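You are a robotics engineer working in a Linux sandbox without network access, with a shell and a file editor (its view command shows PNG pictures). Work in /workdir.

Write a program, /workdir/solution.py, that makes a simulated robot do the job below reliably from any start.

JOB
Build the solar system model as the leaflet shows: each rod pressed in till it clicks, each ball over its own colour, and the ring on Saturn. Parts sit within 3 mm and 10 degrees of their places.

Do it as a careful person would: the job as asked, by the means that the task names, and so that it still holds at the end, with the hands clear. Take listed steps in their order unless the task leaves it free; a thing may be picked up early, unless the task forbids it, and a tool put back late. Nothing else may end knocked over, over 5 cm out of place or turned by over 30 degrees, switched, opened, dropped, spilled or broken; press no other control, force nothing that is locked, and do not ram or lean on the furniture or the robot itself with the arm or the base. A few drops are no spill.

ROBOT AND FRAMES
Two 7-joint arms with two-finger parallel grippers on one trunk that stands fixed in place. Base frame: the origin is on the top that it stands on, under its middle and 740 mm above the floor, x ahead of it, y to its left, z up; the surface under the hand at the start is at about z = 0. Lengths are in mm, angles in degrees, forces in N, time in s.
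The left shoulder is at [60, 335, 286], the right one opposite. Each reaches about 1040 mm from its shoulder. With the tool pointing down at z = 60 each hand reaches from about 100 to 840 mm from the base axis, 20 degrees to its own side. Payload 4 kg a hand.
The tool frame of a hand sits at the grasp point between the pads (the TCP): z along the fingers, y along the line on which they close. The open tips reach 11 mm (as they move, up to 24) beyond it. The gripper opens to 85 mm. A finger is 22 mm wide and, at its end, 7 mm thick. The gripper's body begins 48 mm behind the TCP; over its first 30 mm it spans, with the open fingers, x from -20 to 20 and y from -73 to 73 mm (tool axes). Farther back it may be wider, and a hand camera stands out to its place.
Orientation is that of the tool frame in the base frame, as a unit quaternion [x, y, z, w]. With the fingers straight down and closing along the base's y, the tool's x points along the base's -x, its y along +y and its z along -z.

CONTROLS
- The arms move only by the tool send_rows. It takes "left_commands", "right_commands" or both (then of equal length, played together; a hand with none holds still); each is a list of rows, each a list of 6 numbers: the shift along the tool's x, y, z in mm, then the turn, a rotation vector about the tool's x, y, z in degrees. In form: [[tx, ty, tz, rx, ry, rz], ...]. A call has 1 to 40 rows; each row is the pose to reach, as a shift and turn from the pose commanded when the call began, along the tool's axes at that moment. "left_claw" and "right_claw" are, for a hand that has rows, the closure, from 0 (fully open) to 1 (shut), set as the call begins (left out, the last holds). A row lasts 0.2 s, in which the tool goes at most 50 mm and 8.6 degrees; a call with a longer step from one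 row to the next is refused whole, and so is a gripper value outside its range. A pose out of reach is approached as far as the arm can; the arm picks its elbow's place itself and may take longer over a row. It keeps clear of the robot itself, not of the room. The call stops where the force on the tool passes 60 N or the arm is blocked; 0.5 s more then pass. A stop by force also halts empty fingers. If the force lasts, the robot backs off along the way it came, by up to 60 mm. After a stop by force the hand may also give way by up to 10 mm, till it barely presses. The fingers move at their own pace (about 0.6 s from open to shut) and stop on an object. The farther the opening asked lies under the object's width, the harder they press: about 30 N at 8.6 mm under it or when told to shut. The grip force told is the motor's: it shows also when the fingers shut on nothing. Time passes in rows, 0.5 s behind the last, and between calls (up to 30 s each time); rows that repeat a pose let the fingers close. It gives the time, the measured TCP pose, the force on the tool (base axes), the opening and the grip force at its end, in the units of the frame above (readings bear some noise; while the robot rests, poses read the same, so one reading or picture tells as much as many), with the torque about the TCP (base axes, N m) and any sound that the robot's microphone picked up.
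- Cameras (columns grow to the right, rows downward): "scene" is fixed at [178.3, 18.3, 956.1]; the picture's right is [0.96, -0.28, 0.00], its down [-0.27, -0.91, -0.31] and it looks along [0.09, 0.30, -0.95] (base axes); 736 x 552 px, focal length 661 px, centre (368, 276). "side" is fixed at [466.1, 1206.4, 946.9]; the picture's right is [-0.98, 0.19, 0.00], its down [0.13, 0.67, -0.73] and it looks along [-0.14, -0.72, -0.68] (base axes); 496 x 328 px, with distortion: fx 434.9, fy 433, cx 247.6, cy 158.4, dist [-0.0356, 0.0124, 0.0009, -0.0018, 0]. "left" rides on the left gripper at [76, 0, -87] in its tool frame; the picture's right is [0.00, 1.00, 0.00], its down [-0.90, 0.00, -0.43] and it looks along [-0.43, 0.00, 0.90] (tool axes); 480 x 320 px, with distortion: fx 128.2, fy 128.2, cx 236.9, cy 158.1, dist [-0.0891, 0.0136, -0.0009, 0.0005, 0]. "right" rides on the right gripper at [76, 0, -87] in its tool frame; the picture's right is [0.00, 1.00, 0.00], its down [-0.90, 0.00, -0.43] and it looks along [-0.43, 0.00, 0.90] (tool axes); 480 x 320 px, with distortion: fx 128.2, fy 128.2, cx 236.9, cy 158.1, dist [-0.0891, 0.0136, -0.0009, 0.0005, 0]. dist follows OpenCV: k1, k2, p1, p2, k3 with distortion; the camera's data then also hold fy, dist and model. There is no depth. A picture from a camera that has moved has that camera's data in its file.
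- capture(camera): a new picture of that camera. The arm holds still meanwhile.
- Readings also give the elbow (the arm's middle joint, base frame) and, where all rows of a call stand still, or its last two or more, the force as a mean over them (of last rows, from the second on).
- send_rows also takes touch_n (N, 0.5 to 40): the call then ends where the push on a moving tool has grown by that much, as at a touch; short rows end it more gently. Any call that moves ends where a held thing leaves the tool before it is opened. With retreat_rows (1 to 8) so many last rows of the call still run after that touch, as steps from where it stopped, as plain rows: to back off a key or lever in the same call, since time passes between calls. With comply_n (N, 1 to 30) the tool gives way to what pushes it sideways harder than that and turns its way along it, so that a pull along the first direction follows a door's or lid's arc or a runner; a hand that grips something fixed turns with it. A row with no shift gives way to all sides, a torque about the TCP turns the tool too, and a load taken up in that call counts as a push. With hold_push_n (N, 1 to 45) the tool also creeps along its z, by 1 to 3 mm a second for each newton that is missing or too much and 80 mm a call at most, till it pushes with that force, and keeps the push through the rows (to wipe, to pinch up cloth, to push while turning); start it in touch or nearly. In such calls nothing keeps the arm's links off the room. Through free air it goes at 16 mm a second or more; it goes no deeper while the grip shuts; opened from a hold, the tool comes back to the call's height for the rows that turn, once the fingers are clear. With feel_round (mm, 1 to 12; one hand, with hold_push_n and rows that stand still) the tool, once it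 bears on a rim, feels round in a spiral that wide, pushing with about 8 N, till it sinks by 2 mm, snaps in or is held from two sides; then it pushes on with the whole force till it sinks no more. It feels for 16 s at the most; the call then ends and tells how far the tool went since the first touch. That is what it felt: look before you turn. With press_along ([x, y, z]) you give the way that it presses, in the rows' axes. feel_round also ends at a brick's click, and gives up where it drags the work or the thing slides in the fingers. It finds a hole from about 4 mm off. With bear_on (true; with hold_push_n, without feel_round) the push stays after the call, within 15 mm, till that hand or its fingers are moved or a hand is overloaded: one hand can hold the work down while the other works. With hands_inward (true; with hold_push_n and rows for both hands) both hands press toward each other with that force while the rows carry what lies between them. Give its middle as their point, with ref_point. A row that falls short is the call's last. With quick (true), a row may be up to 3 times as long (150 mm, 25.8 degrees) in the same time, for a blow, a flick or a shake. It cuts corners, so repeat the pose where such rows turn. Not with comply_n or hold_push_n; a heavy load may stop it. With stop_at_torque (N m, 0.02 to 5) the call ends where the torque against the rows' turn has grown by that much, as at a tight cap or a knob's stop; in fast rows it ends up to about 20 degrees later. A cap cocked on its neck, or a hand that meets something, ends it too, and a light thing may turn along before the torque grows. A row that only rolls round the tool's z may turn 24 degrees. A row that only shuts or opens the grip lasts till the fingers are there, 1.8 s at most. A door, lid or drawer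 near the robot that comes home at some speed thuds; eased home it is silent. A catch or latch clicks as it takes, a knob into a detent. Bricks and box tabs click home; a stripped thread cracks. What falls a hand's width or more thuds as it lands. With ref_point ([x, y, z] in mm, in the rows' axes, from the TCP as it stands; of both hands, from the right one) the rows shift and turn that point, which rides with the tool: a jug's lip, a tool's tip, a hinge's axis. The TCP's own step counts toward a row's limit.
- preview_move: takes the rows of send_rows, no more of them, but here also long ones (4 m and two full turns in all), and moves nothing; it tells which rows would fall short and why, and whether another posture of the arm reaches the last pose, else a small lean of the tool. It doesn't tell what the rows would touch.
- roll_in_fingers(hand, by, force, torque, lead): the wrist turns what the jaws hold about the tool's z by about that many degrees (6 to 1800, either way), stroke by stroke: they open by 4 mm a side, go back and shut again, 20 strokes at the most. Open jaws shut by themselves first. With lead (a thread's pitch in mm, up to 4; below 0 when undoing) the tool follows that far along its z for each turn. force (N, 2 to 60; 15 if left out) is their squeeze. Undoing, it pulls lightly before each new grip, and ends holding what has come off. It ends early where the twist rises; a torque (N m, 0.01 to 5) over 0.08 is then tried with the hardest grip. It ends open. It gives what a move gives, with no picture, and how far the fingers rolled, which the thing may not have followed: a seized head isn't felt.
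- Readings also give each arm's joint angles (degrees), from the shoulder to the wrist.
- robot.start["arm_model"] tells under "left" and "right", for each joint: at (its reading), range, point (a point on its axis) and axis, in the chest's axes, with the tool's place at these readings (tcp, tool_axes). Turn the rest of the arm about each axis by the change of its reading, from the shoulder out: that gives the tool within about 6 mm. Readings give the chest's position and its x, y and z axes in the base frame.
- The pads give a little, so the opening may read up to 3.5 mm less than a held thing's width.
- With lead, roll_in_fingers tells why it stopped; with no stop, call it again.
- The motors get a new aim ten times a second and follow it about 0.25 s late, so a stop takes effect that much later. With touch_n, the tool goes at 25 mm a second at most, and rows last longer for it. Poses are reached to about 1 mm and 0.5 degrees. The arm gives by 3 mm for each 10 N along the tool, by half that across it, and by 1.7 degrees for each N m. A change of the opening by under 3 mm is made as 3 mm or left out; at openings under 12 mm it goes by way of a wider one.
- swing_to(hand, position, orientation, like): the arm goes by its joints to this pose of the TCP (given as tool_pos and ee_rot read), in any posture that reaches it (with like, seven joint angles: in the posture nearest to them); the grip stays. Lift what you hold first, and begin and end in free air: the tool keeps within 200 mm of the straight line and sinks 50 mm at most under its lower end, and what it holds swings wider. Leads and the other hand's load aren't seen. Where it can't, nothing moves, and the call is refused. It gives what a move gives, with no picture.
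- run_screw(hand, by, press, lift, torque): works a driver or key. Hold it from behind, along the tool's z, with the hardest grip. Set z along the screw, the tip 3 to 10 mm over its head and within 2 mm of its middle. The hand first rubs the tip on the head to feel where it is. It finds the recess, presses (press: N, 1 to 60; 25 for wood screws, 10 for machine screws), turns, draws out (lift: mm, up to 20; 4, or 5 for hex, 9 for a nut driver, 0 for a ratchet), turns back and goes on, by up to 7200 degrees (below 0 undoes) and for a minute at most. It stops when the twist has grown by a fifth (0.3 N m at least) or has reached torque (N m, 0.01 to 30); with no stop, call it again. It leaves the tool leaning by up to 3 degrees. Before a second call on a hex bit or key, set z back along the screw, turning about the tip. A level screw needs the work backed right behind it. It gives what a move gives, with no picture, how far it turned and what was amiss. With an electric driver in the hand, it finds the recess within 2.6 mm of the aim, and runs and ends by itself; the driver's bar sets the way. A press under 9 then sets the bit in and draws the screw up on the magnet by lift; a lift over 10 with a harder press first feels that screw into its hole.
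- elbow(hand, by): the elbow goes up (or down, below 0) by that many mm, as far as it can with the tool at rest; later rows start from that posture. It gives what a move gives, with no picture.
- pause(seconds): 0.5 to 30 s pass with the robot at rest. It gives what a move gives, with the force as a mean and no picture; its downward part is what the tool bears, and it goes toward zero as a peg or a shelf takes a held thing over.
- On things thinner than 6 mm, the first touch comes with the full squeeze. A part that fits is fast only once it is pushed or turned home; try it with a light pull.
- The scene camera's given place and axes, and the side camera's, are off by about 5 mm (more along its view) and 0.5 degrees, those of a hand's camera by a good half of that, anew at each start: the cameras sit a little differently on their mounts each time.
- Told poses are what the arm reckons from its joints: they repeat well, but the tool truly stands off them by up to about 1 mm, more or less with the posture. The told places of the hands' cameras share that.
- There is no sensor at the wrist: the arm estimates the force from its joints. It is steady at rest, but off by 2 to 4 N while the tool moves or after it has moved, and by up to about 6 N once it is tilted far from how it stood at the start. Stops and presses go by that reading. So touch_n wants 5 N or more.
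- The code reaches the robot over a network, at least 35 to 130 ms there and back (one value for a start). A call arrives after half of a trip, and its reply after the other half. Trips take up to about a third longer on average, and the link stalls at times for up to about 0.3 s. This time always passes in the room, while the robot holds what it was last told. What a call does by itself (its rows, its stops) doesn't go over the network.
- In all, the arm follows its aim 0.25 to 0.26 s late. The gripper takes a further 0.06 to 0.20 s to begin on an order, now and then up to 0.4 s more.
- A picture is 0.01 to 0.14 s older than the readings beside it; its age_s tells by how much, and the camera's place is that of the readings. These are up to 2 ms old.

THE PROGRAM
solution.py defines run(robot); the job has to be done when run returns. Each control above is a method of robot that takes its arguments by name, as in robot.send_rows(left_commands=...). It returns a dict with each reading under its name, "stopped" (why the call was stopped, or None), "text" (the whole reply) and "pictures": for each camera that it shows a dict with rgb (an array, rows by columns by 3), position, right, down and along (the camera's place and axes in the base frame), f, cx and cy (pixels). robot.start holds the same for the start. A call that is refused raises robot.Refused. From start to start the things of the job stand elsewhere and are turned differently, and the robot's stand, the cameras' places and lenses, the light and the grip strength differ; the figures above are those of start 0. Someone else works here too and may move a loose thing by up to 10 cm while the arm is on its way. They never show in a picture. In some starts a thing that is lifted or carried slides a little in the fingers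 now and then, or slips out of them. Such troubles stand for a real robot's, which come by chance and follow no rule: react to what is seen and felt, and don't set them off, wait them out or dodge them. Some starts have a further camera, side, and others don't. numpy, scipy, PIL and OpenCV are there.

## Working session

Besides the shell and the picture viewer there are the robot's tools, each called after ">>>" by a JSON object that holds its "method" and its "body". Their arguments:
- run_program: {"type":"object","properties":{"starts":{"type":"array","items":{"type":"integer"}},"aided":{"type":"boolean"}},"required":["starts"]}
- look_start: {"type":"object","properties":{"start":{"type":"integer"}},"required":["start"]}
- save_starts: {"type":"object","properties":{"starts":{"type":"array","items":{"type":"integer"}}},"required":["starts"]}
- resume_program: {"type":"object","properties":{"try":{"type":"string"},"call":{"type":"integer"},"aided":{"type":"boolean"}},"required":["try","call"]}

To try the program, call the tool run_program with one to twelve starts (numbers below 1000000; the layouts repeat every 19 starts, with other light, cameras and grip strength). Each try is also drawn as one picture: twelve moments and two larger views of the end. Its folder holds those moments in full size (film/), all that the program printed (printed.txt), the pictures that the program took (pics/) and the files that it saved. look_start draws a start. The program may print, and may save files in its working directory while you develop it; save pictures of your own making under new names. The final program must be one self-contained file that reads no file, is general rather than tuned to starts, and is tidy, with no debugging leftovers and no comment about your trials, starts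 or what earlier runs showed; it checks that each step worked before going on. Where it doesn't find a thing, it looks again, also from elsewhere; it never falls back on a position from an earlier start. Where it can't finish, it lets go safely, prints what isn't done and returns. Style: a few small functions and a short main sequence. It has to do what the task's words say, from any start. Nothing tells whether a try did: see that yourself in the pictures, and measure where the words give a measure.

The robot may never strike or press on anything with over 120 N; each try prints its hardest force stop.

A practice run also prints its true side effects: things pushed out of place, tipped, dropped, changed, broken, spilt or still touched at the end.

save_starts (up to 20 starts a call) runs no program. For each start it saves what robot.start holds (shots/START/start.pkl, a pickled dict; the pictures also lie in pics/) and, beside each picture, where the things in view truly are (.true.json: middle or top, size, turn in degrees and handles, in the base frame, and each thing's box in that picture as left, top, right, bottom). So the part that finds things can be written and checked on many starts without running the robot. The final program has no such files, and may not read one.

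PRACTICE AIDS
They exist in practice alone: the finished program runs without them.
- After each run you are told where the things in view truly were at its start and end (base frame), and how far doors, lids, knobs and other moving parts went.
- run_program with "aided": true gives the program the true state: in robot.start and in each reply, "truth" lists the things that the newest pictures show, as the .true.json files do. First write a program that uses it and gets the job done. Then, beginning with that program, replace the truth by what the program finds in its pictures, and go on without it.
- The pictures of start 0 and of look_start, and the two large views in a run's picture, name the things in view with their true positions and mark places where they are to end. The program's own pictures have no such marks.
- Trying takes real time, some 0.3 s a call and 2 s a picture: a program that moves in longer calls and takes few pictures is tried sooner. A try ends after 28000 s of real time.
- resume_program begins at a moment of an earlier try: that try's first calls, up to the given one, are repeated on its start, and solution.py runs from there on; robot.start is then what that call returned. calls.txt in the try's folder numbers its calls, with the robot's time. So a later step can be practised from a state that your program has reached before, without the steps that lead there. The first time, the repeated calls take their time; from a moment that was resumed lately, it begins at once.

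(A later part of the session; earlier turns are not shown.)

>>> {"method": "run_program", "body": {"starts": [0], "aided": true}}

```text
start 0: the program ran to its end; ended at 40 s after 43 calls; force stops 0; side effects: none; picture: runs/002_start0/film.png
truly, at the start (base frame, mm): orbit disc middle [341.0, 312.0, 12.0], turned -143.0 degrees; sun ball middle [217.0, 139.0, 39.0], turned -135.0 degrees; mercury ball middle [109.0, 181.0, 23.0], turned -119.0 degrees; venus ball middle [19.0, 153.0, 25.0], turned -133.0 degrees; earth ball middle [166.0, 88.0, 26.0], turned -135.0 degrees; mars ball middle [97.0, 259.0, 24.0], turned -144.0 degrees; jupiter ball middle [115.0, 37.0, 35.0], turned -135.0 degrees; saturn ball middle [55.0, 98.0, 30.0], turned -135.0 degrees; uranus ball middle [157.0, 199.0, 28.0], turned -135.0 degrees; neptune ball middle [46.0, 209.0, 28.0], turned -135.0 degrees; planet ring middle [562.0, 435.0, 17.0], turned 135.0 degrees; long rod middle [460.0, 467.0, 57.0], turned 135.0 degrees; medium rod middle [417.0, 509.0, 46.0], turned 135.0 degrees; medium rod middle [453.0, 544.0, 46.0], turned 135.0 degrees; medium rod middle [488.0, 580.0, 46.0], turned 135.0 degrees; short rod middle [375.0, 552.0, 35.0], turned 135.0 degrees
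truly, at the end (base frame, mm): orbit disc middle [341.0, 312.0, 12.0], turned -143.0 degrees; sun ball middle [217.0, 139.0, 39.0], turned -135.0 degrees; mercury ball middle [109.0, 181.0, 23.0], turned -119.0 degrees; venus ball middle [19.0, 153.0, 25.0], turned -133.0 degrees; earth ball middle [166.0, 88.0, 26.0], turned -135.0 degrees; mars ball middle [97.0, 259.0, 24.0], turned -144.0 degrees; jupiter ball middle [115.0, 37.0, 35.0], turned -135.0 degrees; saturn ball middle [55.0, 98.0, 30.0], turned -135.0 degrees; uranus ball middle [157.0, 199.0, 28.0], turned -135.0 degrees; neptune ball middle [46.0, 209.0, 28.0], turned -135.0 degrees; planet ring middle [562.0, 435.0, 17.0], turned 135.0 degrees; long rod middle [460.0, 467.0, 57.0], turned 135.0 degrees; medium rod middle [417.0, 509.0, 46.0], turned 135.0 degrees; medium rod middle [453.0, 544.0, 46.0], turned 135.0 degrees; medium rod middle [488.0, 580.0, 46.0], turned 135.0 degrees; short rod middle [375.0, 552.0, 35.0], turned 135.0 degrees
.2 1.9 0.8] open 85.3 q [ 24.   19.9  38.  129.1 -60.8  49.9 -50.6] stop None
 left t 16.6 pos [537.3 311.7 138.2] err [ 17.3 -88.3 -11.8] rerr [  0.23   0.12 -25.41] F [-0.8 -0.1  0.9] open 85.3 q [  37.5   44.    59.8   96.1  -41.3   64.9 -120.6] stop None
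 left t 17.9 pos [579.7 330.2  48.4] err [  29.7 -104.8  -11.6] rerr [  0.12   0.12 -25.54] F [-0.9  0.2  1.5] open 85.3 q [  29.1   54.9   52.3   91.5  -48.9   58.9 -116.4] stop None
 left t 20.0 pos [570.6 334.4  49.4] err [  30.6 -100.6  -10.6] rerr [ -0.3    0.08 -25.19] F [ 0.6  1.8 -1.3] open 85.3 q [  10.8   42.4   31.   120.8 -100.5   37.2  -52.7] stop None
 left t 22.1 pos [552.6 343.  148.9] err [ 32.6 -92.  -11.1] rerr [  0.    -0.23 -25.54] F [-0.3  0.2 -0.6] open 85.3 q [  32.9   44.6   60.3   92.4  -41.4   67.6 -117.8] stop None
 left t 24.2 pos [517.9 527.7 149.3] err [107.9 -59.3 -10.7] rerr [ -0.11   0.04 -25.46] F [1.5 0.3 0.2] open 85.3 q [  4.4  40.4  46.9  90.4 -31.9  63.4 -59.1] stop None
 left t 25.4 pos [518.  527.8  78.8] err [108.  -59.2 -11.2] rerr [ -0.06   0.15 -25.37] F [ 0.2  1.3 -0.1] open 85.3 q [  2.7  46.4  43.7  94.6 -37.7  54.9 -54.8] stop None
 left t 27.0 pos [513.  540.7  78.8] err [113.  -56.3 -11.2] rerr [ -0.1   -0.03 -25.45] F [1.5 0.  1.4] open 85.3 q [-25.4  50.4  28.6  87.4 -50.9  73.1 -34.6] stop None
 left t 28.6 pos [518.4 526.6 169.2] err [108.4 -60.4 -10.8] rerr [  0.04   0.11 -25.21] F [-1.2  0.5 -1.5] open 85.3 q [  3.7  38.2  45.2  88.9 -28.8  65.2 -62.2] stop None
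 right t 32.3 pos [249.5  79.3 259.8] err [-0.5 -0.7 -0.2] rerr [-0.21 -0.09 -0.08] F [1.1 0.3 0.2] open 85.3 q [ 55.5  22.7 -13.9  87.7   5.8  70.5 154.6] stop None
 right t 34.4 pos [129.6 150.  200.3] err [-0.4  0.   0.3] rerr [0.08 0.08 0.08] F [ 0.  -0.2 -1.8] open 85.3 q [ 61.1  33.4 -33.1  87.   19.2  65.3 172.1] stop None
 right t 35.5 pos [129.5 149.8 110.1] err [-0.5 -0.2  0.1] rerr [0.08 0.08 0.  ] F [-1.2  1.  -0.8] open 85.3 q [ 58.8  42.1 -37.2  93.9  29.8  54.3 163.2] stop None
 right t 36.8 pos [ 99.9 199.3  79.3] err [-0.1 -0.7 -0.7] rerr [-0.08  0.08  0.  ] F [-1.  -0.3 -0.3] open 85.3 q [ 65.9  49.2 -35.3  85.3  31.8  55.7 160.1] stop None
 right t 38.2 pos [ 80.2 109.1  90.3] err [ 0.2 -0.9  0.3] rerr [0.08 0.08 0.  ] F [-2.1  0.1  0.5] open 85.3 q [ 63.4  39.3 -36.1 104.4  30.8  46.4 154.8] stop None
 right t 39.6 pos [129.8 149.3 199.9] err [-0.2 -0.7 -0.1] rerr [-0.    0.16  0.  ] F [-1.1  0.7 -0.6] open 85.3 q [ 56.1  35.8 -42.2  86.9  25.1  67.  167.2] stop None
```

```bash
cd /workdir; ls runs/002_start0 runs/002_start0/pics | head -70 | tr '\n' ' '; tail -n +2 runs/002_start0/printed.txt | cut -c1-330 | head -52; head -20 runs/002_start0/calls.txt | cut -c1-200
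```

```text
runs/002_start0: calls.txt film film.png log.pkl pics printed.txt solution.py  runs/002_start0/pics: 000_left.json 000_left.png 000_right.json 000_right.png 000_scene.json 000_scene.png 000_side.json 000_side.png 002_left.json 002_left.png 004_left.json 004_left.png 006_left.json 006_left.png 009_left.json 009_left.png 012_left.json 012_left.png 014_left.json 014_left.png 016_left.json 016_left.png 019_left.json 019_left.png 021_left.json 021_left.png 023_left.json 023_left.png 026_left.json 026_left.png 028_left.json 028_left.png 030_left.json 030_left.png 032_left.json 032_left.png 036_right.json 036_right.png 038_right.json 038_right.png 041_right.json 041_right.png 043_right.json 043_right.png 045_right.json 045_right.png 047_right.json 047_right.png 048_scene.json 048_scene.png 049_side.json 049_side.png  left t 1.7 pos [429.9 329.5 199.9] err [-0.1 -0.5 -0.1] rerr [0.11 0.   0.  ] F [-0.1  0.6  0. ] open 85.3 q [  17.6   16.    22.2  110.3   -7.2   55.1 -172. ] stop None
t: 1.7
left_tool_pos: [429.9, 329.5, 199.9]
left_ee_rot: [0.0, 1.0, 0.001, 0.0]
left_ft_force: [-0.1, 0.6, 0.0]
left_ft_torque: [-0.03, 0.06, 0.14]
left_opening: 85.3
left_grip_force: 0.1
left_joint angles: [17.6, 16.0, 22.2, 110.3, -7.2, 55.1, -172.0]
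left_elbow: [174.0, 299.9, 689.9]
right_tool_pos: [375.5, 20.9, 346.0]
right_ee_rot: [0.0, 1.0, 0.001, 0.0]
right_ft_force: [-0.1, 0.0, -0.1]
right_ft_torque: [0.01, -0.02, -0.01]
right_opening: 85.3
right_grip_force: 0.0
right_joint angles: [47.9, 22.0, 0.0, 71.7, -0.1, 86.2, 132.2]
right_elbow: [169.9, -217.0, 676.0]
left joints allow a turn about the tool's z of: [360.0, -50.0]
chest position: [-0.0, 0.1, 285.9]
chest axes: [[1.0, -0.0001, 0.0], [0.0001, 1.0, 0.0], [0.0, 0.0, 1.0]]
dict_keys(['stopped', 'text', 't', 'left_tool_pos', 'left_ee_rot', 'left_ft_force', 'left_ft_torque', 'left_opening', 'left_grip_force', 'left_joint angles', 'left_elbow', 'right_tool_pos', 'right_ee_rot', 'right_ft_force', 'right_ft_torque', 'right_opening', 'right_grip_force', 'right_joint angles', 'right_elbow', "left joints 
0.47447919845581055 taken dict_keys(['stopped', 'text', 'taken', 'truth', 'pictures']) dict_keys(['left'])
 left t 3.1 pos [360.8 312.9 100.5] err [-0.2  0.9  0.5] rerr [0. 0. 0.] F [-0.6  0.7  0.7] open 85.3 q [  25.8   21.1   28.8  130.7  -19.    32.  -162.4] stop None
 left t 4.1 pos [360.6 312.5  59.9] err [-0.4  0.5 -0.1] rerr [0. 0. 0.] F [1.2 0.7 0.3] open 85.3 q [  20.5   27.4   22.9  133.   -26.3   23.7 -155.7] stop None
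 left t 6.7 pos [347.3 326.3  89.3] err [  6.3  -5.7 -10.7] rerr [  0.08   0.08 -25.16] F [-0.1  0.8  0. ] open 85.3 q [  55.2   47.6   85.7  134.7  -59.    58.9 -175.7] stop None
 left t 12.1 pos [329.9 290.4  88.9] err [-11.1  -1.6 -11.1] rerr [ -0.16   0.16 -25.48] F [ 1.4  0.6 -1. ] open 85.3 q [ 39.6  22.4  40.5 136.4 -29.9  29.8 -39.2] stop None
 left t 14.4 pos [415.3 215.1 159.3] err [-34.7 -44.9 -10.7] rerr [ -0.12   0.01 -25.29] F [1.2 1.9 0.8] open 85.3 q [ 24.   19.9  38.  129.1 -60.8  49.9 -50.6] stop None
 left t 16.6 pos [537.3 311.7 138.2] err [ 17.3 -88.3 -11.8] rerr [  0.23   0.12 -25.41] F [-0.8 -0.1  0.9] open 85.3 q [  37.5   44.    59.8   96.1  -41.3   64.9 -120.6] stop None
 left t 17.9 pos [579.7 330.2  48.4] err [  29.7 -104.8  -11.6] rerr [  0.12   0.12 -25.54] F [-0.9  0.2  1.5] open 85.3 q [  29.1   54.9   52.3   91.5  -48.9   58.9 -116.4] stop None
 left t 20.0 pos [570.6 334.4  49.4] err [  30.6 -100.6  -10.6] rerr [ -0.3    0.08 -25.19] F [ 0.6  1.8 -1.3] open 85.3 q [  10.8   42.4   31.   120.8 -100.5   37.2  -52.7] stop None
 left t 22.1 pos [552.6 343.  148.9] err [ 32.6 -92.  -11.1] rerr [  0.    -0.23 -25.54] F [-0.3  0.2 -0.6] open 85.3 q [  32.9   44.6   60.3   92.4  -41.4   67.6 -117.8] stop None
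 left t 24.2 pos [517.9 527.7 149.3] err [107.9 -59.3 -10.7] rerr [ -0.11   0.04 -25.46] F [1.5 0.3 0.2] open 85.3 q [  4.4  40.4  46.9  90.4 -31.9  63.4 -59.1] stop None
 left t 25.4 pos [518.  527.8  78.8] err [108.  -59.2 -11.2] rerr [ -0.06   0.15 -25.37] F [ 0.2  1.3 -0.1] open 85.3 q [  2.7  46.4  43.7  94.6 -37.7  54.9 -54.8] stop None
 left t 27.0 pos [513.  540.7  78.8] err [113.  -56.3 -11.2] rerr [ -0.1   -0.03 -25.45] F [1.5 0.  1.4] open 85.3 q [-25.4  50.4  28.6  87.4 -50.9  73.1 -34.6] stop None
 left t 28.6 pos [518.4 526.6 169.2] err [108.4 -60.4 -10.8] rerr [  0.04   0.11 -25.21] F [-1.2  0.5 -1.5] open 85.3 q [  3.7  38.2  45.2  88.9 -28.8  65.2 -62.2] stop None
 right t 32.3 pos [249.5  79.3 259.8] err [-0.5 -0.7 -0.2] rerr [-0.21 -0.09 -0.08] F [1.1 0.3 0.2] open 85.3 q [ 55.5  22.7 -13.9  87.7   5.8  70.5 154.6] stop None
 right t 34.4 pos [129.6 150.  200.3] err [-0.4  0.   0.3] rerr [0.08 0.08 0.08] F [ 0.  -0.2 -1.8] open 85.3 q [ 61.1  33.4 -33.1  87.   19.2  65.3 172.1] stop None
 right t 35.5 pos [129.5 149.8 110.1] err [-0.5 -0.2  0.1] rerr [0.08 0.08 0.  ] F [-1.2  1.  -0.8] open 85.3 q [ 58.8  42.1 -37.2  93.9  29.8  54.3 163.2] stop None
 right t 36.8 pos [ 99.9 199.3  79.3] err [-0.1 -0.7 -0.7] rerr [-0.08  0.08  0.  ] F [-1.  -0.3 -0.3] open 85.3 q [ 65.9  49.2 -35.3  85.3  31.8  55.7 160.1] stop None
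 right t 38.2 pos [ 80.2 109.1  90.3] err [ 0.2 -0.9  0.3] rerr [0.08 0.08 0.  ] F [-2.1  0.1  0.5] open 85.3 q [ 63.4  39.3 -36.1 104.4  30.8  46.4 154.8] stop None
 right t 39.6 pos [129.8 149.3 199.9] err [-0.2 -0.7 -0.1] rerr [-0.    0.16  0.  ] F [-1.1  0.7 -0.6] open 85.3 q [ 56.1  35.8 -42.2  86.9  25.1  67.  167.2] stop None
1 1.7 s send_rows
2 1.8 s capture
3 3.1 s send_rows
4 3.2 s capture
5 4.1 s send_rows
6 4.2 s capture
7 6.7 s send_rows
8 6.8 s capture
9 12.1 s send_rows
10 12.2 s capture
11 14.4 s send_rows
12 14.4 s capture
13 16.6 s send_rows
14 16.6 s capture
15 17.9 s send_rows
16 18.0 s capture
17 20.0 s send_rows
18 20.1 s capture
19 22.1 s send_rows
20 22.2 s capture
```

```bash
cd /workdir; cat > dev/mont.py <<'E'
import sys,cv2,numpy as np,glob
# usage: mont.py out scale cols [crop=x0,y0,x1,y1] files...
out,sc,cols=sys.argv[1],float(sys.argv[2]),int(sys.argv[3])
a=sys.argv[4:]; crop=None
if a[0].startswith('crop='): crop=list(map(int,a[0][5:].split(','))); a=a[1:]
ims=[]
for f in a:
    im=cv2.imread(f)
    if crop: im=im[crop[1]:crop[3],crop[0]:crop[2]]
    im=cv2.resize(im,None,fx=sc,fy=sc,interpolation=cv2.INTER_CUBIC)
    cv2.putText(im,f.split('/')[-1][:-4],(4,16),0,.5,(0,255,0),1)
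    ims.append(im)
h=max(i.shape[0] for i in ims); w=max(i.shape[1] for i in ims)
W=np.zeros((h*((len(ims)+cols-1)//cols),w*cols,3),np.uint8)
for k,i in enumerate(ims): W[h*(k//cols):h*(k//cols)+i.shape[0],w*(k%cols):w*(k%cols)+i.shape[1]]=i
cv2.imwrite(out,W)
E
P=runs/002_start0/pics; python3 dev/mont.py tmp/a.png 2 2 $P/004_left.png $P/006_left.png $P/012_left.png $P/028_left.png $P/041_right.png $P/043_right.png
```

```text
(no output)
```

View /workdir/tmp/a.png

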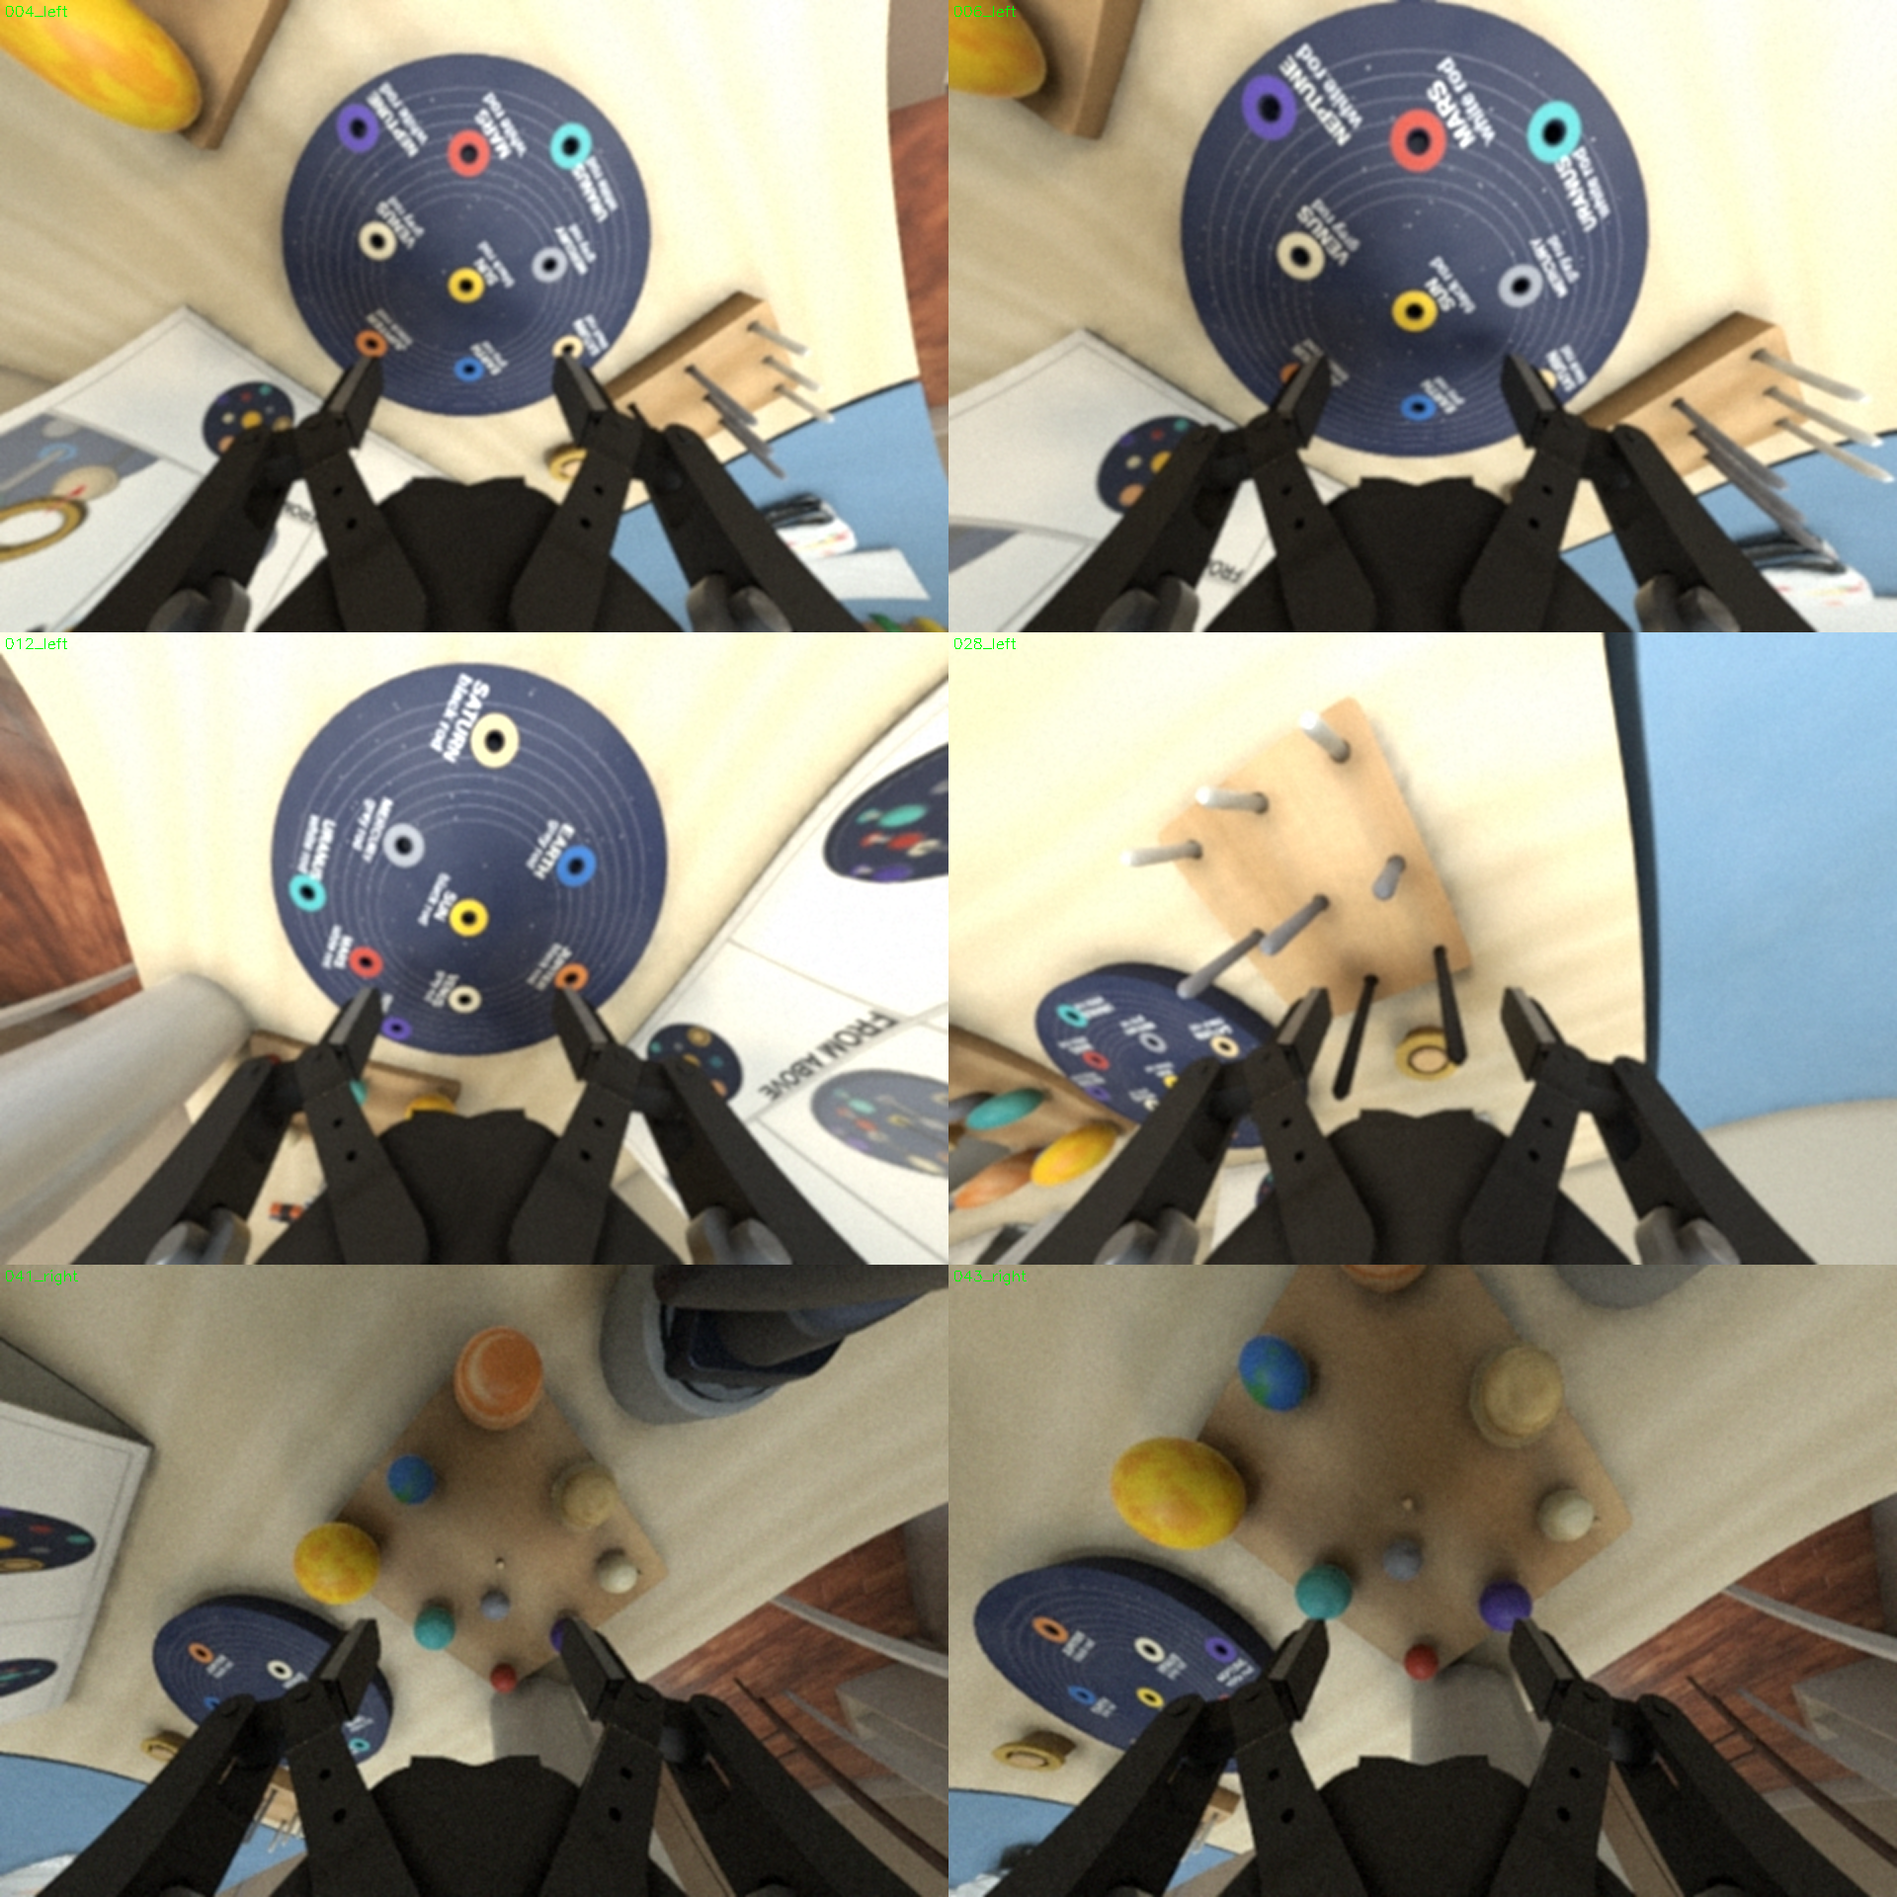

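```bash
cd /workdir; cat > dev/cam.py <<'E'
import numpy as np, cv2, json, pickle
from scipy.spatial.transform import Rotation as Rot
np.set_printoptions(precision=2, suppress=True, linewidth=160)
class View:
    def __init__(s, p):
        s.rgb = p['rgb']; s.pos = np.array(p['position'], float)
        s.R = np.array([p['right'], p['down'], p['along']], float)
        s.f = np.array([p['f'], p.get('fy', p['f'])]); s.c = np.array([p['cx'], p['cy']])
        s.dist = np.array(p.get('dist', [0] * 5), float)
    def project(s, P):
        q = (np.asarray(P, float) - s.pos) @ s.R.T
        x, y = q[..., 0] / q[..., 2], q[..., 1] / q[..., 2]
        k1, k2, p1, p2, k3 = s.dist
        r2 = x * x + y * y; g = 1 + r2 * (k1 + r2 * (k2 + r2 * k3))
        return np.stack([x * g + 2 * p1 * x * y + p2 * (r2 + 2 * x * x), y * g + p1 * (r2 + 2 * y * y) + 2 * p2 * x * y], -1) * s.f + s.c
    def ray(s, uv):
        K = np.array([[s.f[0], 0, s.c[0]], [0, s.f[1], s.c[1]], [0, 0, 1]])
        n = cv2.undistortPointsIter(np.array(uv, float).reshape(-1, 1, 2), K, s.dist, None, None, (3, 50, 1e-9)).reshape(-1, 2)
        d = np.c_[n, np.ones(len(n))] @ s.R
        return d / np.linalg.norm(d, axis=1, keepdims=True)
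    def plane(s, uv, z):
        d = s.ray(uv); return s.pos + d * ((z - s.pos[2]) / d[:, 2:])
    def ortho(s, x0, x1, y0, y1, z, mm):
        X, Y = np.meshgrid(np.arange(x0, x1, mm), np.arange(y1, y0, -mm))
        uv = s.project(np.stack([X, Y, X * 0 + z], -1)).astype(np.float32)
        return cv2.remap(s.rgb, uv[..., 0], uv[..., 1], cv2.INTER_CUBIC)
def load(png):
    p = json.load(open(png[:-4] + '.json')); p['rgb'] = cv2.imread(png)[..., ::-1].copy(); return View(p)
def tri(obs):
    A = np.zeros((3, 3)); b = np.zeros(3)
    for v, uv in obs:
        d = v.ray([uv])[0]; M = np.eye(3) - np.outer(d, d); A += M; b += M @ v.pos
    return np.linalg.solve(A, b)
E
cat > tmp/t.py <<'E'
import sys; sys.path.insert(0,'dev')
from cam import *
ims=[]
for i in (14,15):
    v=load(f'shots/{i}/pics/000_scene.png')
    o=v.ortho(-200,800,-400,750,0,1.25).copy()
    for x in range(-200,800,100):
        cv2.line(o,(int((x+200)/1.25),0),(int((x+200)/1.25),999),(0,255,0),1); cv2.putText(o,str(x),(int((x+200)/1.25)+2,12),0,.4,(255,0,0))
    for y in range(-400,750,100):
        cv2.line(o,(0,int((750-y)/1.25)),(999,int((750-y)/1.25)),(0,255,0),1); cv2.putText(o,str(y),(2,int((750-y)/1.25)-2),0,.4,(255,0,0))
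    ims.append(o)
cv2.imwrite('tmp/a.png',np.hstack(ims)[...,::-1])
v14=load('shots/14/pics/000_scene.png'); v16=load('shots/16/pics/000_scene.png'); v7=load('shots/7/pics/000_scene.png'); v15=load('shots/15/pics/000_scene.png')
print('leaf bottom', v16.plane([[166,207],[266,432]],0), v14.plane([[238,291],[328,511]],0))
print('leaf top right', tri([(v14,(126,291)),(v16,(33,213))]))
print('leaf top left', tri([(v7,(684,108)),(v16,(138,481)),(v15,(684,213))]))
E
python3 tmp/t.py
```

```text
leaf bottom [[269.15 -17.18   0.  ]
 [586.5  300.32   0.  ]] [[437.53  70.89   0.  ]
 [719.32 405.43   0.  ]]
leaf top right [ 500.39  443.08 1232.22]
leaf top left [668.12 223.3  379.12]
```

View /workdir/tmp/a.png

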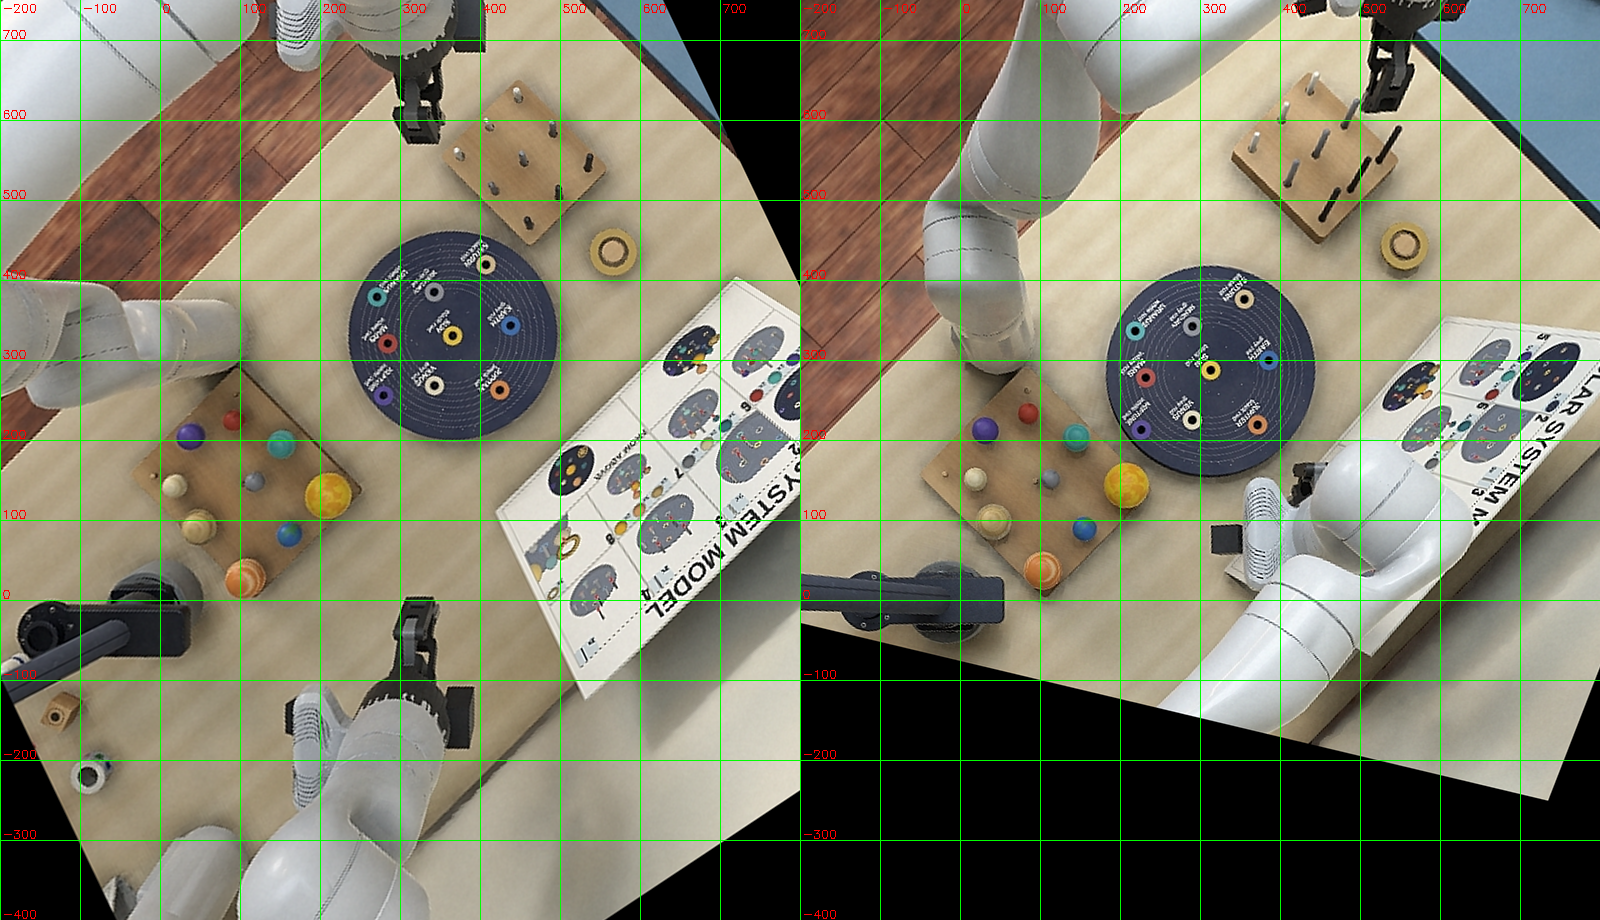

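```bash
cd /workdir; cat > tmp/t.py <<'E'
import sys; sys.path.insert(0,'dev')
from cam import *
P='runs/002_start0/pics/'
ims=[load(P+f).ortho(341-135,341+135,312-135,312+135,24,0.3) for f in ('006_left.png','012_left.png')]
cv2.imwrite('tmp/a.png',np.hstack(ims)[...,::-1])
E
python3 tmp/t.py
```

```text
(no output)
```

View /workdir/tmp/a.png

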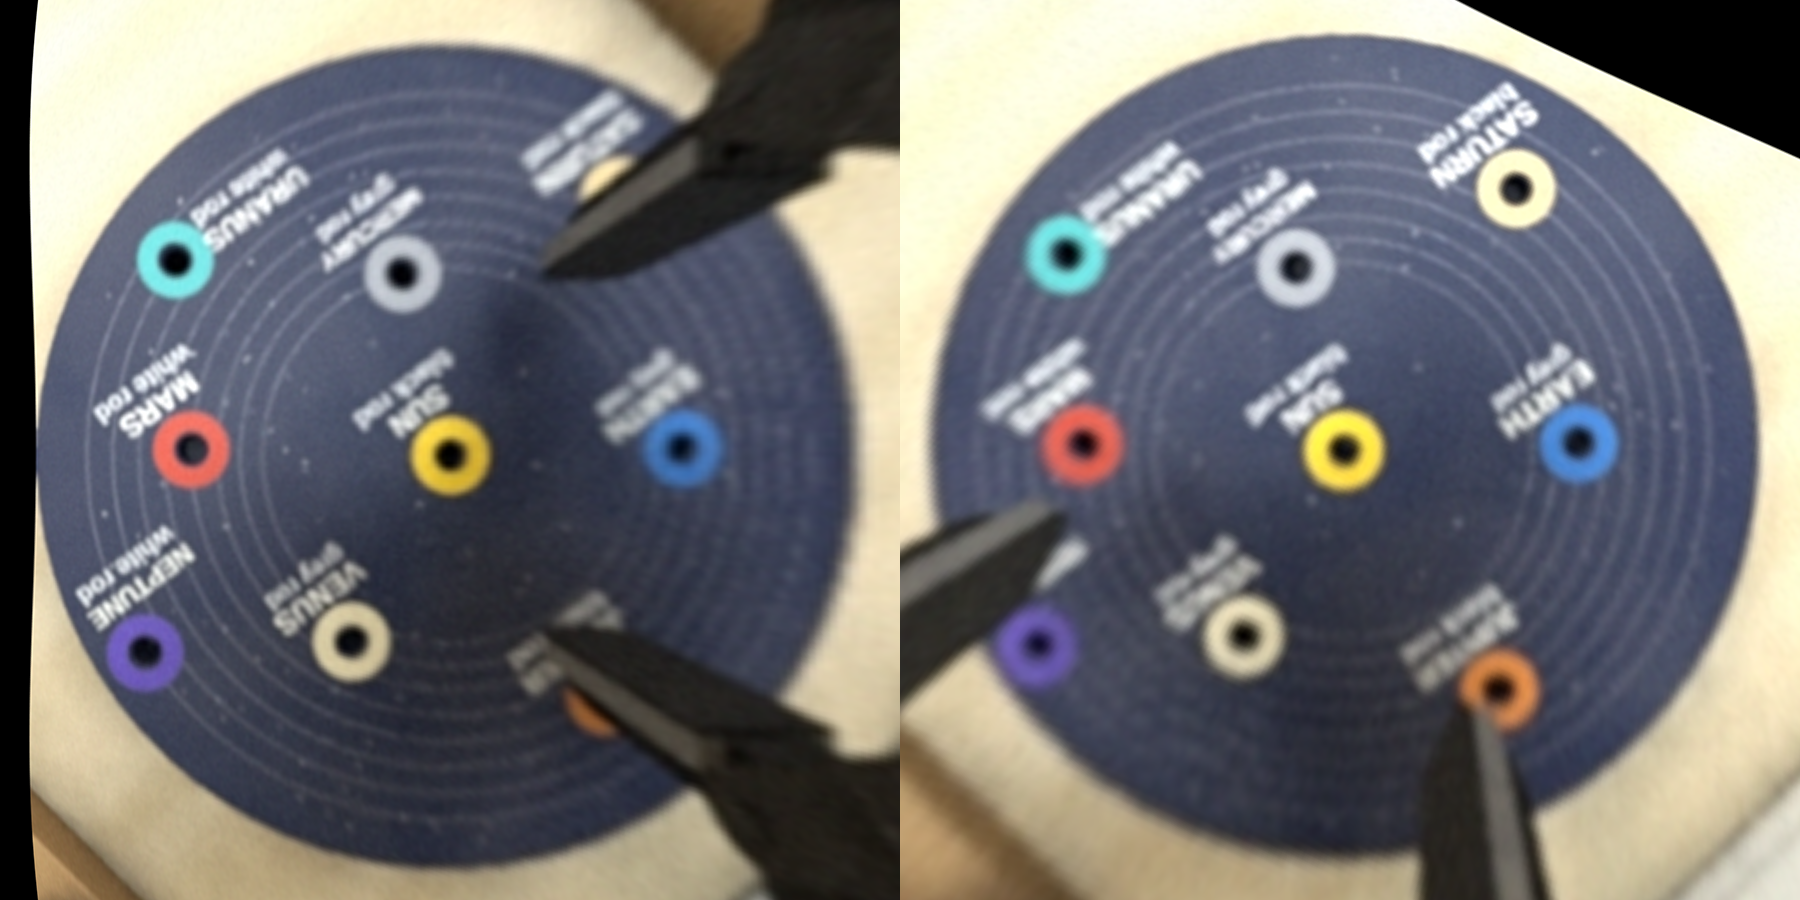

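```bash
cd /workdir; cat > tmp/t.py <<'E'
import sys; sys.path.insert(0,'dev')
from cam import *
from scipy.optimize import least_squares
from scipy.ndimage import map_coordinates
def sample(v,uv):
    return np.stack([map_coordinates(v.rgb[...,k].astype(float),[uv[...,1],uv[...,0]],order=3,mode='nearest') for k in range(3)],-1)
def fit_ring(v,c,off=0.0):
    a=np.linspace(0,2*np.pi,48,endpoint=False); n=np.c_[np.cos(a),np.sin(a)]
    c=np.array(c,float); r=12
    for w in (5,3,2.5):
        t=np.arange(-w,w+.01,.25)
        P=c+n[:,None]*(r+t)[None,:,None]
        S=sample(v,v.project(np.concatenate([P,np.full(P.shape[:2]+(1,),24.)],-1))+off)
        g=-np.gradient(S.sum(-1),axis=1)
        k=np.clip(g.argmax(1),1,len(t)-2); i=np.arange(48)
        d=(g[i,k-1]-g[i,k+1])/(2*(g[i,k-1]-2*g[i,k]+g[i,k+1])-1e-9)
        e=t[k]+.25*np.clip(d,-1,1)
        A=np.c_[n,np.ones(48)]
        s=least_squares(lambda p:A@p-e,np.zeros(3),loss='cauchy',f_scale=.25)
        c=c+s.x[:2]; r+=s.x[2]
    return c,r,np.mean(abs(s.fun)<.4)
S0=np.array([[0,0],[-14.4,54.6],[-30,-55.8],[70.5,2.4],[-78.3,2.1],[46.5,-71.4],[51.6,78.6],[-83.1,58.8],[-91.8,-58.2]])
P='runs/002_start0/pics/'
obs=[]
for f in ('002','004','006','009','012','019','021'):
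    try: v=load(P+f+'_left.png')
    except: continue
    for j,s in enumerate(S0):
        c,r,q=fit_ring(v,s+[340.5,311.5])
        if q>.7: obs.append((v,j,v.project([*c,24])))
        print(f'{r:.1f}/{q:.2f}',end=' ')
    print(f)
import copy
def res(p):
    out=[]
    for v,j,uv in obs:
        w=copy.copy(v); w.pos=v.pos+p[:3]@v.R; w.R=Rot.from_rotvec(p[3:6],degrees=True).as_matrix()@v.R
        out+=list(w.project([*p[6+2*j:8+2*j],24])-uv)
    return np.array(out)
s=least_squares(res,np.r_[np.zeros(6),(S0+[341,312]).ravel()],loss='soft_l1',f_scale=.2)
print(s.x[:6],np.std(s.fun),len(obs))
S=s.x[6:].reshape(-1,2); print(S[0]); S=S-S[0]
print(np.c_[np.hypot(*S.T),(np.degrees(np.arctan2(S[:,1],S[:,0]))+143)%360])
E
python3 tmp/t.py
```

```text
12.0/0.96 11.7/0.85 11.8/1.00 11.6/0.58 12.1/0.67 12.0/0.71 11.7/0.96 11.9/0.75 11.9/0.75 002
11.9/0.85 11.6/1.00 11.8/1.00 11.7/0.79 11.7/0.83 11.6/0.62 11.7/0.50 11.6/0.85 11.8/0.92 004
11.7/0.98 11.5/1.00 11.7/1.00 11.4/0.60 11.6/0.96 11.9/0.38 9.8/0.38 11.5/0.90 11.6/0.96 006
11.8/0.92 11.5/0.85 11.7/1.00 11.6/0.67 11.8/0.73 11.8/0.90 11.7/0.81 11.7/0.83 11.7/0.94 009
11.8/1.00 11.6/1.00 11.8/0.83 11.6/0.83 11.9/0.67 11.5/0.58 11.6/1.00 11.7/0.79 11.7/0.50 012
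2.9/0.58 5.3/0.50 6.3/0.31 14.3/0.38 4.3/0.27 11.4/0.33 12.4/0.31 3.7/0.42 3.9/0.33 019
9.1/0.27 12.1/0.35 9.9/0.42 5.3/0.42 14.0/0.31 3.6/0.35 10.0/0.42 15.8/0.33 8.0/0.44 021
[ 0.86 -1.1  -3.39  0.32 -0.21 -0.25] 0.05684738588330809 34
[340.72 311.8 ]
[[  0.   143.  ]
 [ 57.76 247.56]
 [ 64.67  24.68]
 [ 71.96 144.45]
 [ 79.64 321.62]
 [ 87.75  85.7 ]
 [ 95.75 199.54]
 [103.65 287.53]
 [111.41 355.63]]
```

```bash
cd /workdir; cat > dev/base.py <<'E'
import numpy as np, cv2, pickle, time, copy
from scipy.spatial.transform import Rotation as Rot
from scipy.optimize import least_squares
from scipy.ndimage import map_coordinates
np.set_printoptions(precision=2, suppress=True, linewidth=160)
UP = np.array([0, 0, 1.0])
SOCKETS = dict(sun=(0,0), mercury=(58,248), venus=(65,25), earth=(72,145), mars=(80,322), jupiter=(88,86), saturn=(96,200), uranus=(104,288), neptune=(112,356))
def socket(disc, name):
    r, a = SOCKETS[name]; a = np.radians(a + disc[2])
    return np.array([disc[0] + r * np.cos(a), disc[1] + r * np.sin(a), 24])
def tool_axes(yaw, tilt):
    return Rot.from_euler('ZYX', [yaw, -tilt, 180], degrees=True).as_matrix()
LOG = []
class Hand:
    def __init__(s, robot, name):
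        s.robot, s.name = robot, name
        s.yaw = 180; s.mount = np.zeros(6)
        s.read(robot.start)
    def read(s, r):
        n = s.name
        s.last = r
        s.pos = np.array(r[n + '_tool_pos'], float); s.R = Rot.from_quat(r[n + '_ee_rot']).as_matrix()
        s.force = np.array(r[n + '_ft_force'], float); s.opening = r[n + '_opening']
        s.q = np.array(r[n + '_joint angles'], float)
        y = np.degrees(np.arctan2(s.R[0, 1], -s.R[1, 1]))
        s.yaw += (y - s.yaw + 180) % 360 - 180
        s.tilt = np.degrees(np.arctan2(s.R[2, 0], -s.R[2, 2]))
        return r
    def row(s, p):
        return list(map(float, np.r_[(p[:3] - s.pos) @ s.R, Rot.from_matrix(s.R.T @ tool_axes(p[3], p[4])).as_rotvec(degrees=True)]))
    def send(s, rows, claw=None, **kw):
        a = {s.name + '_commands': rows}
        if claw is not None: a[s.name + '_claw'] = float(claw)
        return s.read(s.robot.send_rows(**a, **kw))
    def go(s, pos, yaw=None, tilt=None, claw=None, step=42, hold=0, **kw):
        a = np.r_[s.pos, s.yaw, s.tilt]; b = np.r_[pos, s.yaw if yaw is None else yaw, s.tilt if tilt is None else tilt]
        d = b - a
        n = int(max(1, np.ceil(np.linalg.norm(d[:3]) / step), np.ceil(np.linalg.norm(d[3:]) / 8)))
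        s.goal = b; s.yaw = b[3]
        return s.send([s.row(a + d * min(k, n) / n) for k in range(1, n + 1 + hold)], claw, **kw)
    def settle(s, pos, yaw, tilt):
        for k in range(3):
            s.go(pos, yaw, tilt, hold=1); s.show('   settle')
            if np.linalg.norm(s.pos - pos) < .25: break
    def grip(s, opening):
        return s.send([[0.] * 6] * 4, claw=np.clip(1 - opening / 85, 0, 1))
    def show(s, tag=''):
        extra = [l for l in s.last['text'].split('\n') if not l.startswith(('left_', 'right_', 'chest', 't:', 'left joints', 'right joints'))]
        print(tag, s.name[0], s.last['t'], s.pos, 'e', np.r_[s.pos, s.yaw, s.tilt] - s.goal, 'F', s.force, 'o', s.opening, s.last[s.name + '_grip_force'], 'q', s.q.round().astype(int), s.last['stopped'] or '', *extra)
    def look(s, tag=''):
        r = s.robot.capture(camera=s.name)
        LOG.append(dict(tag=tag, hand=s.name, pos=s.pos, R=s.R, opening=s.opening, pic=r['pictures'][s.name], truth=r.get('truth')))
        s.truth = r.get('truth')
        return View(r['pictures'][s.name])
class View:
    def __init__(s, p):
        s.rgb = p['rgb']; s.pos = np.array(p['position'], float)
        s.R = np.array([p['right'], p['down'], p['along']], float)
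        s.f = np.array([p['f'], p.get('fy', p['f'])]); s.c = np.array([p['cx'], p['cy']])
        s.dist = np.array(p.get('dist', [0] * 5), float)
    def fixed(s, m):
        w = copy.copy(s); w.pos = s.pos + m[:3] @ s.R; w.R = Rot.from_rotvec(m[3:6], degrees=True).as_matrix() @ s.R
        return w
    def project(s, P):
        q = (np.asarray(P, float) - s.pos) @ s.R.T
        x, y = q[..., 0] / q[..., 2], q[..., 1] / q[..., 2]
        k1, k2, p1, p2, k3 = s.dist
        r2 = x * x + y * y; g = 1 + r2 * (k1 + r2 * (k2 + r2 * k3))
        return np.stack([x * g + 2 * p1 * x * y + p2 * (r2 + 2 * x * x), y * g + p1 * (r2 + 2 * y * y) + 2 * p2 * x * y], -1) * s.f + s.c
def sample(v,uv):
    return np.stack([map_coordinates(v.rgb[...,k].astype(float),[uv[...,1],uv[...,0]],order=3,mode='nearest') for k in range(3)],-1)
def fit_ring(v,c):
    a=np.linspace(0,2*np.pi,48,endpoint=False); n=np.c_[np.cos(a),np.sin(a)]
    c=np.array(c[:2],float); r=12
    for w in (5,3,2.5):
        t=np.arange(-w,w+.01,.25)
        P=c+n[:,None]*(r+t)[None,:,None]
        S=sample(v,v.project(np.concatenate([P,np.full(P.shape[:2]+(1,),24.)],-1)))
        g=-np.gradient(S.sum(-1),axis=1)
        k=np.clip(g.argmax(1),1,len(t)-2); i=np.arange(48)
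        d=(g[i,k-1]-g[i,k+1])/(2*(g[i,k-1]-2*g[i,k]+g[i,k+1])-1e-9)
        e=t[k]+.25*np.clip(d,-1,1)
        A=np.c_[n,np.ones(48)]
        s=least_squares(lambda p:A@p-e,np.zeros(3),loss='cauchy',f_scale=.25)
        c=c+s.x[:2]; r+=s.x[2]
    return np.r_[c,24],r,np.mean(abs(s.fun)<.4)
def calibrate(views, disc):
    obs=[]
    for v in views:
        for n in SOCKETS:
            c,r,q=fit_ring(v,socket(disc,n))
            if q>.65 and abs(r-11.8)<.7: obs.append((v,n,v.project(c)))
    s=least_squares(lambda p:np.r_[np.concatenate([v.fixed(p).project(socket(p[6:],n))-uv for v,n,uv in obs]),p[:3]*.02,p[3:6]*.2],np.r_[np.zeros(6),disc],loss='soft_l1',f_scale=.2)
    print('calib',s.x,np.std(s.fun),len(obs))
    return s.x[:6],s.x[6:]
def snap(robot, cam, tag=''):
    r = robot.capture(camera=cam); LOG.append(dict(tag=tag, hand=cam, pic=r['pictures'][cam], truth=r.get('truth'))); return r
def dump():
    pickle.dump(LOG, open('log.pkl', 'wb'))
def rack(i, j):
    return np.array([452.5, 544.4, 6]) + (i - 1) * 60 * np.array([.7071, -.7071, 0]) + (j - 1) * 50 * np.array([.7071, .7071, 0])
E
cat > dev/e2.py <<'E'
def run(robot):
    L, R = Hand(robot, 'left'), Hand(robot, 'right')
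    T = {t['name']: t for t in robot.start['truth']}
    disc = np.r_[T['orbit disc']['centre'][:2], T['orbit disc']['yaw']]
    R.go([250, -60, 330], 60, 0); R.show()
    V = []
    for y, t in ((120, 0), (0, 0), (-100, 0), (0, -20)):
        L.go([disc[0] + 20, disc[1], 130], y, t, hold=1); L.show(); V.append(L.look('cal'))
    L.mount, disc = calibrate(V, disc)
    p = rack(1, 0) + [0, 0, 80 + 6]
    L.go([*p[:2], 170], 45, 0, claw=.65); L.show()
    L.go(p + [0, 0, 30], 45, 0); L.settle(p + [0, 0, 30], 45, 0); L.look('over rod')
    L.go(p, 45, 0); L.settle(p, 45, 0); L.look('at rod')
    L.grip(0); L.show('grip'); L.look('gripped')
    L.go(p + [0, 0, 30], 45, 0, step=10); L.show('lift')
    L.go([*p[:2], 215], 45, 0); L.show('lift')
    s = socket(disc, 'earth')
    L.go([*s[:2], 215], 45, 0); L.show()
    h = s + [0, 0, 86 + 8]
    L.go(h, 45, 0); L.settle(h, 45, 0); v = L.look('hover').fixed(L.mount)
    print(fit_ring(v, s), s)
    R.go([s[0]-110, s[1]-110, 70], 45, 40); R.show(); R.look('side')
    for k in range(1, 20):
        L.send([[0, 0, 2., 0, 0, 0]] * 3); L.show('in')
        if L.force[2] > 45 or L.force[2] < -45: break
    R.look('side'); L.look('in')
    L.send([[0, 0, -4., 0, 0, 0]] * 3); L.show('back')
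    L.grip(30); L.show()
    L.go(h + [0, 0, 0], 45, 0); L.look('done'); R.look('side'); print(L.truth, R.truth)
    dump()
E
cat dev/base.py dev/e2.py > solution.py
```

```text
(no output)
```

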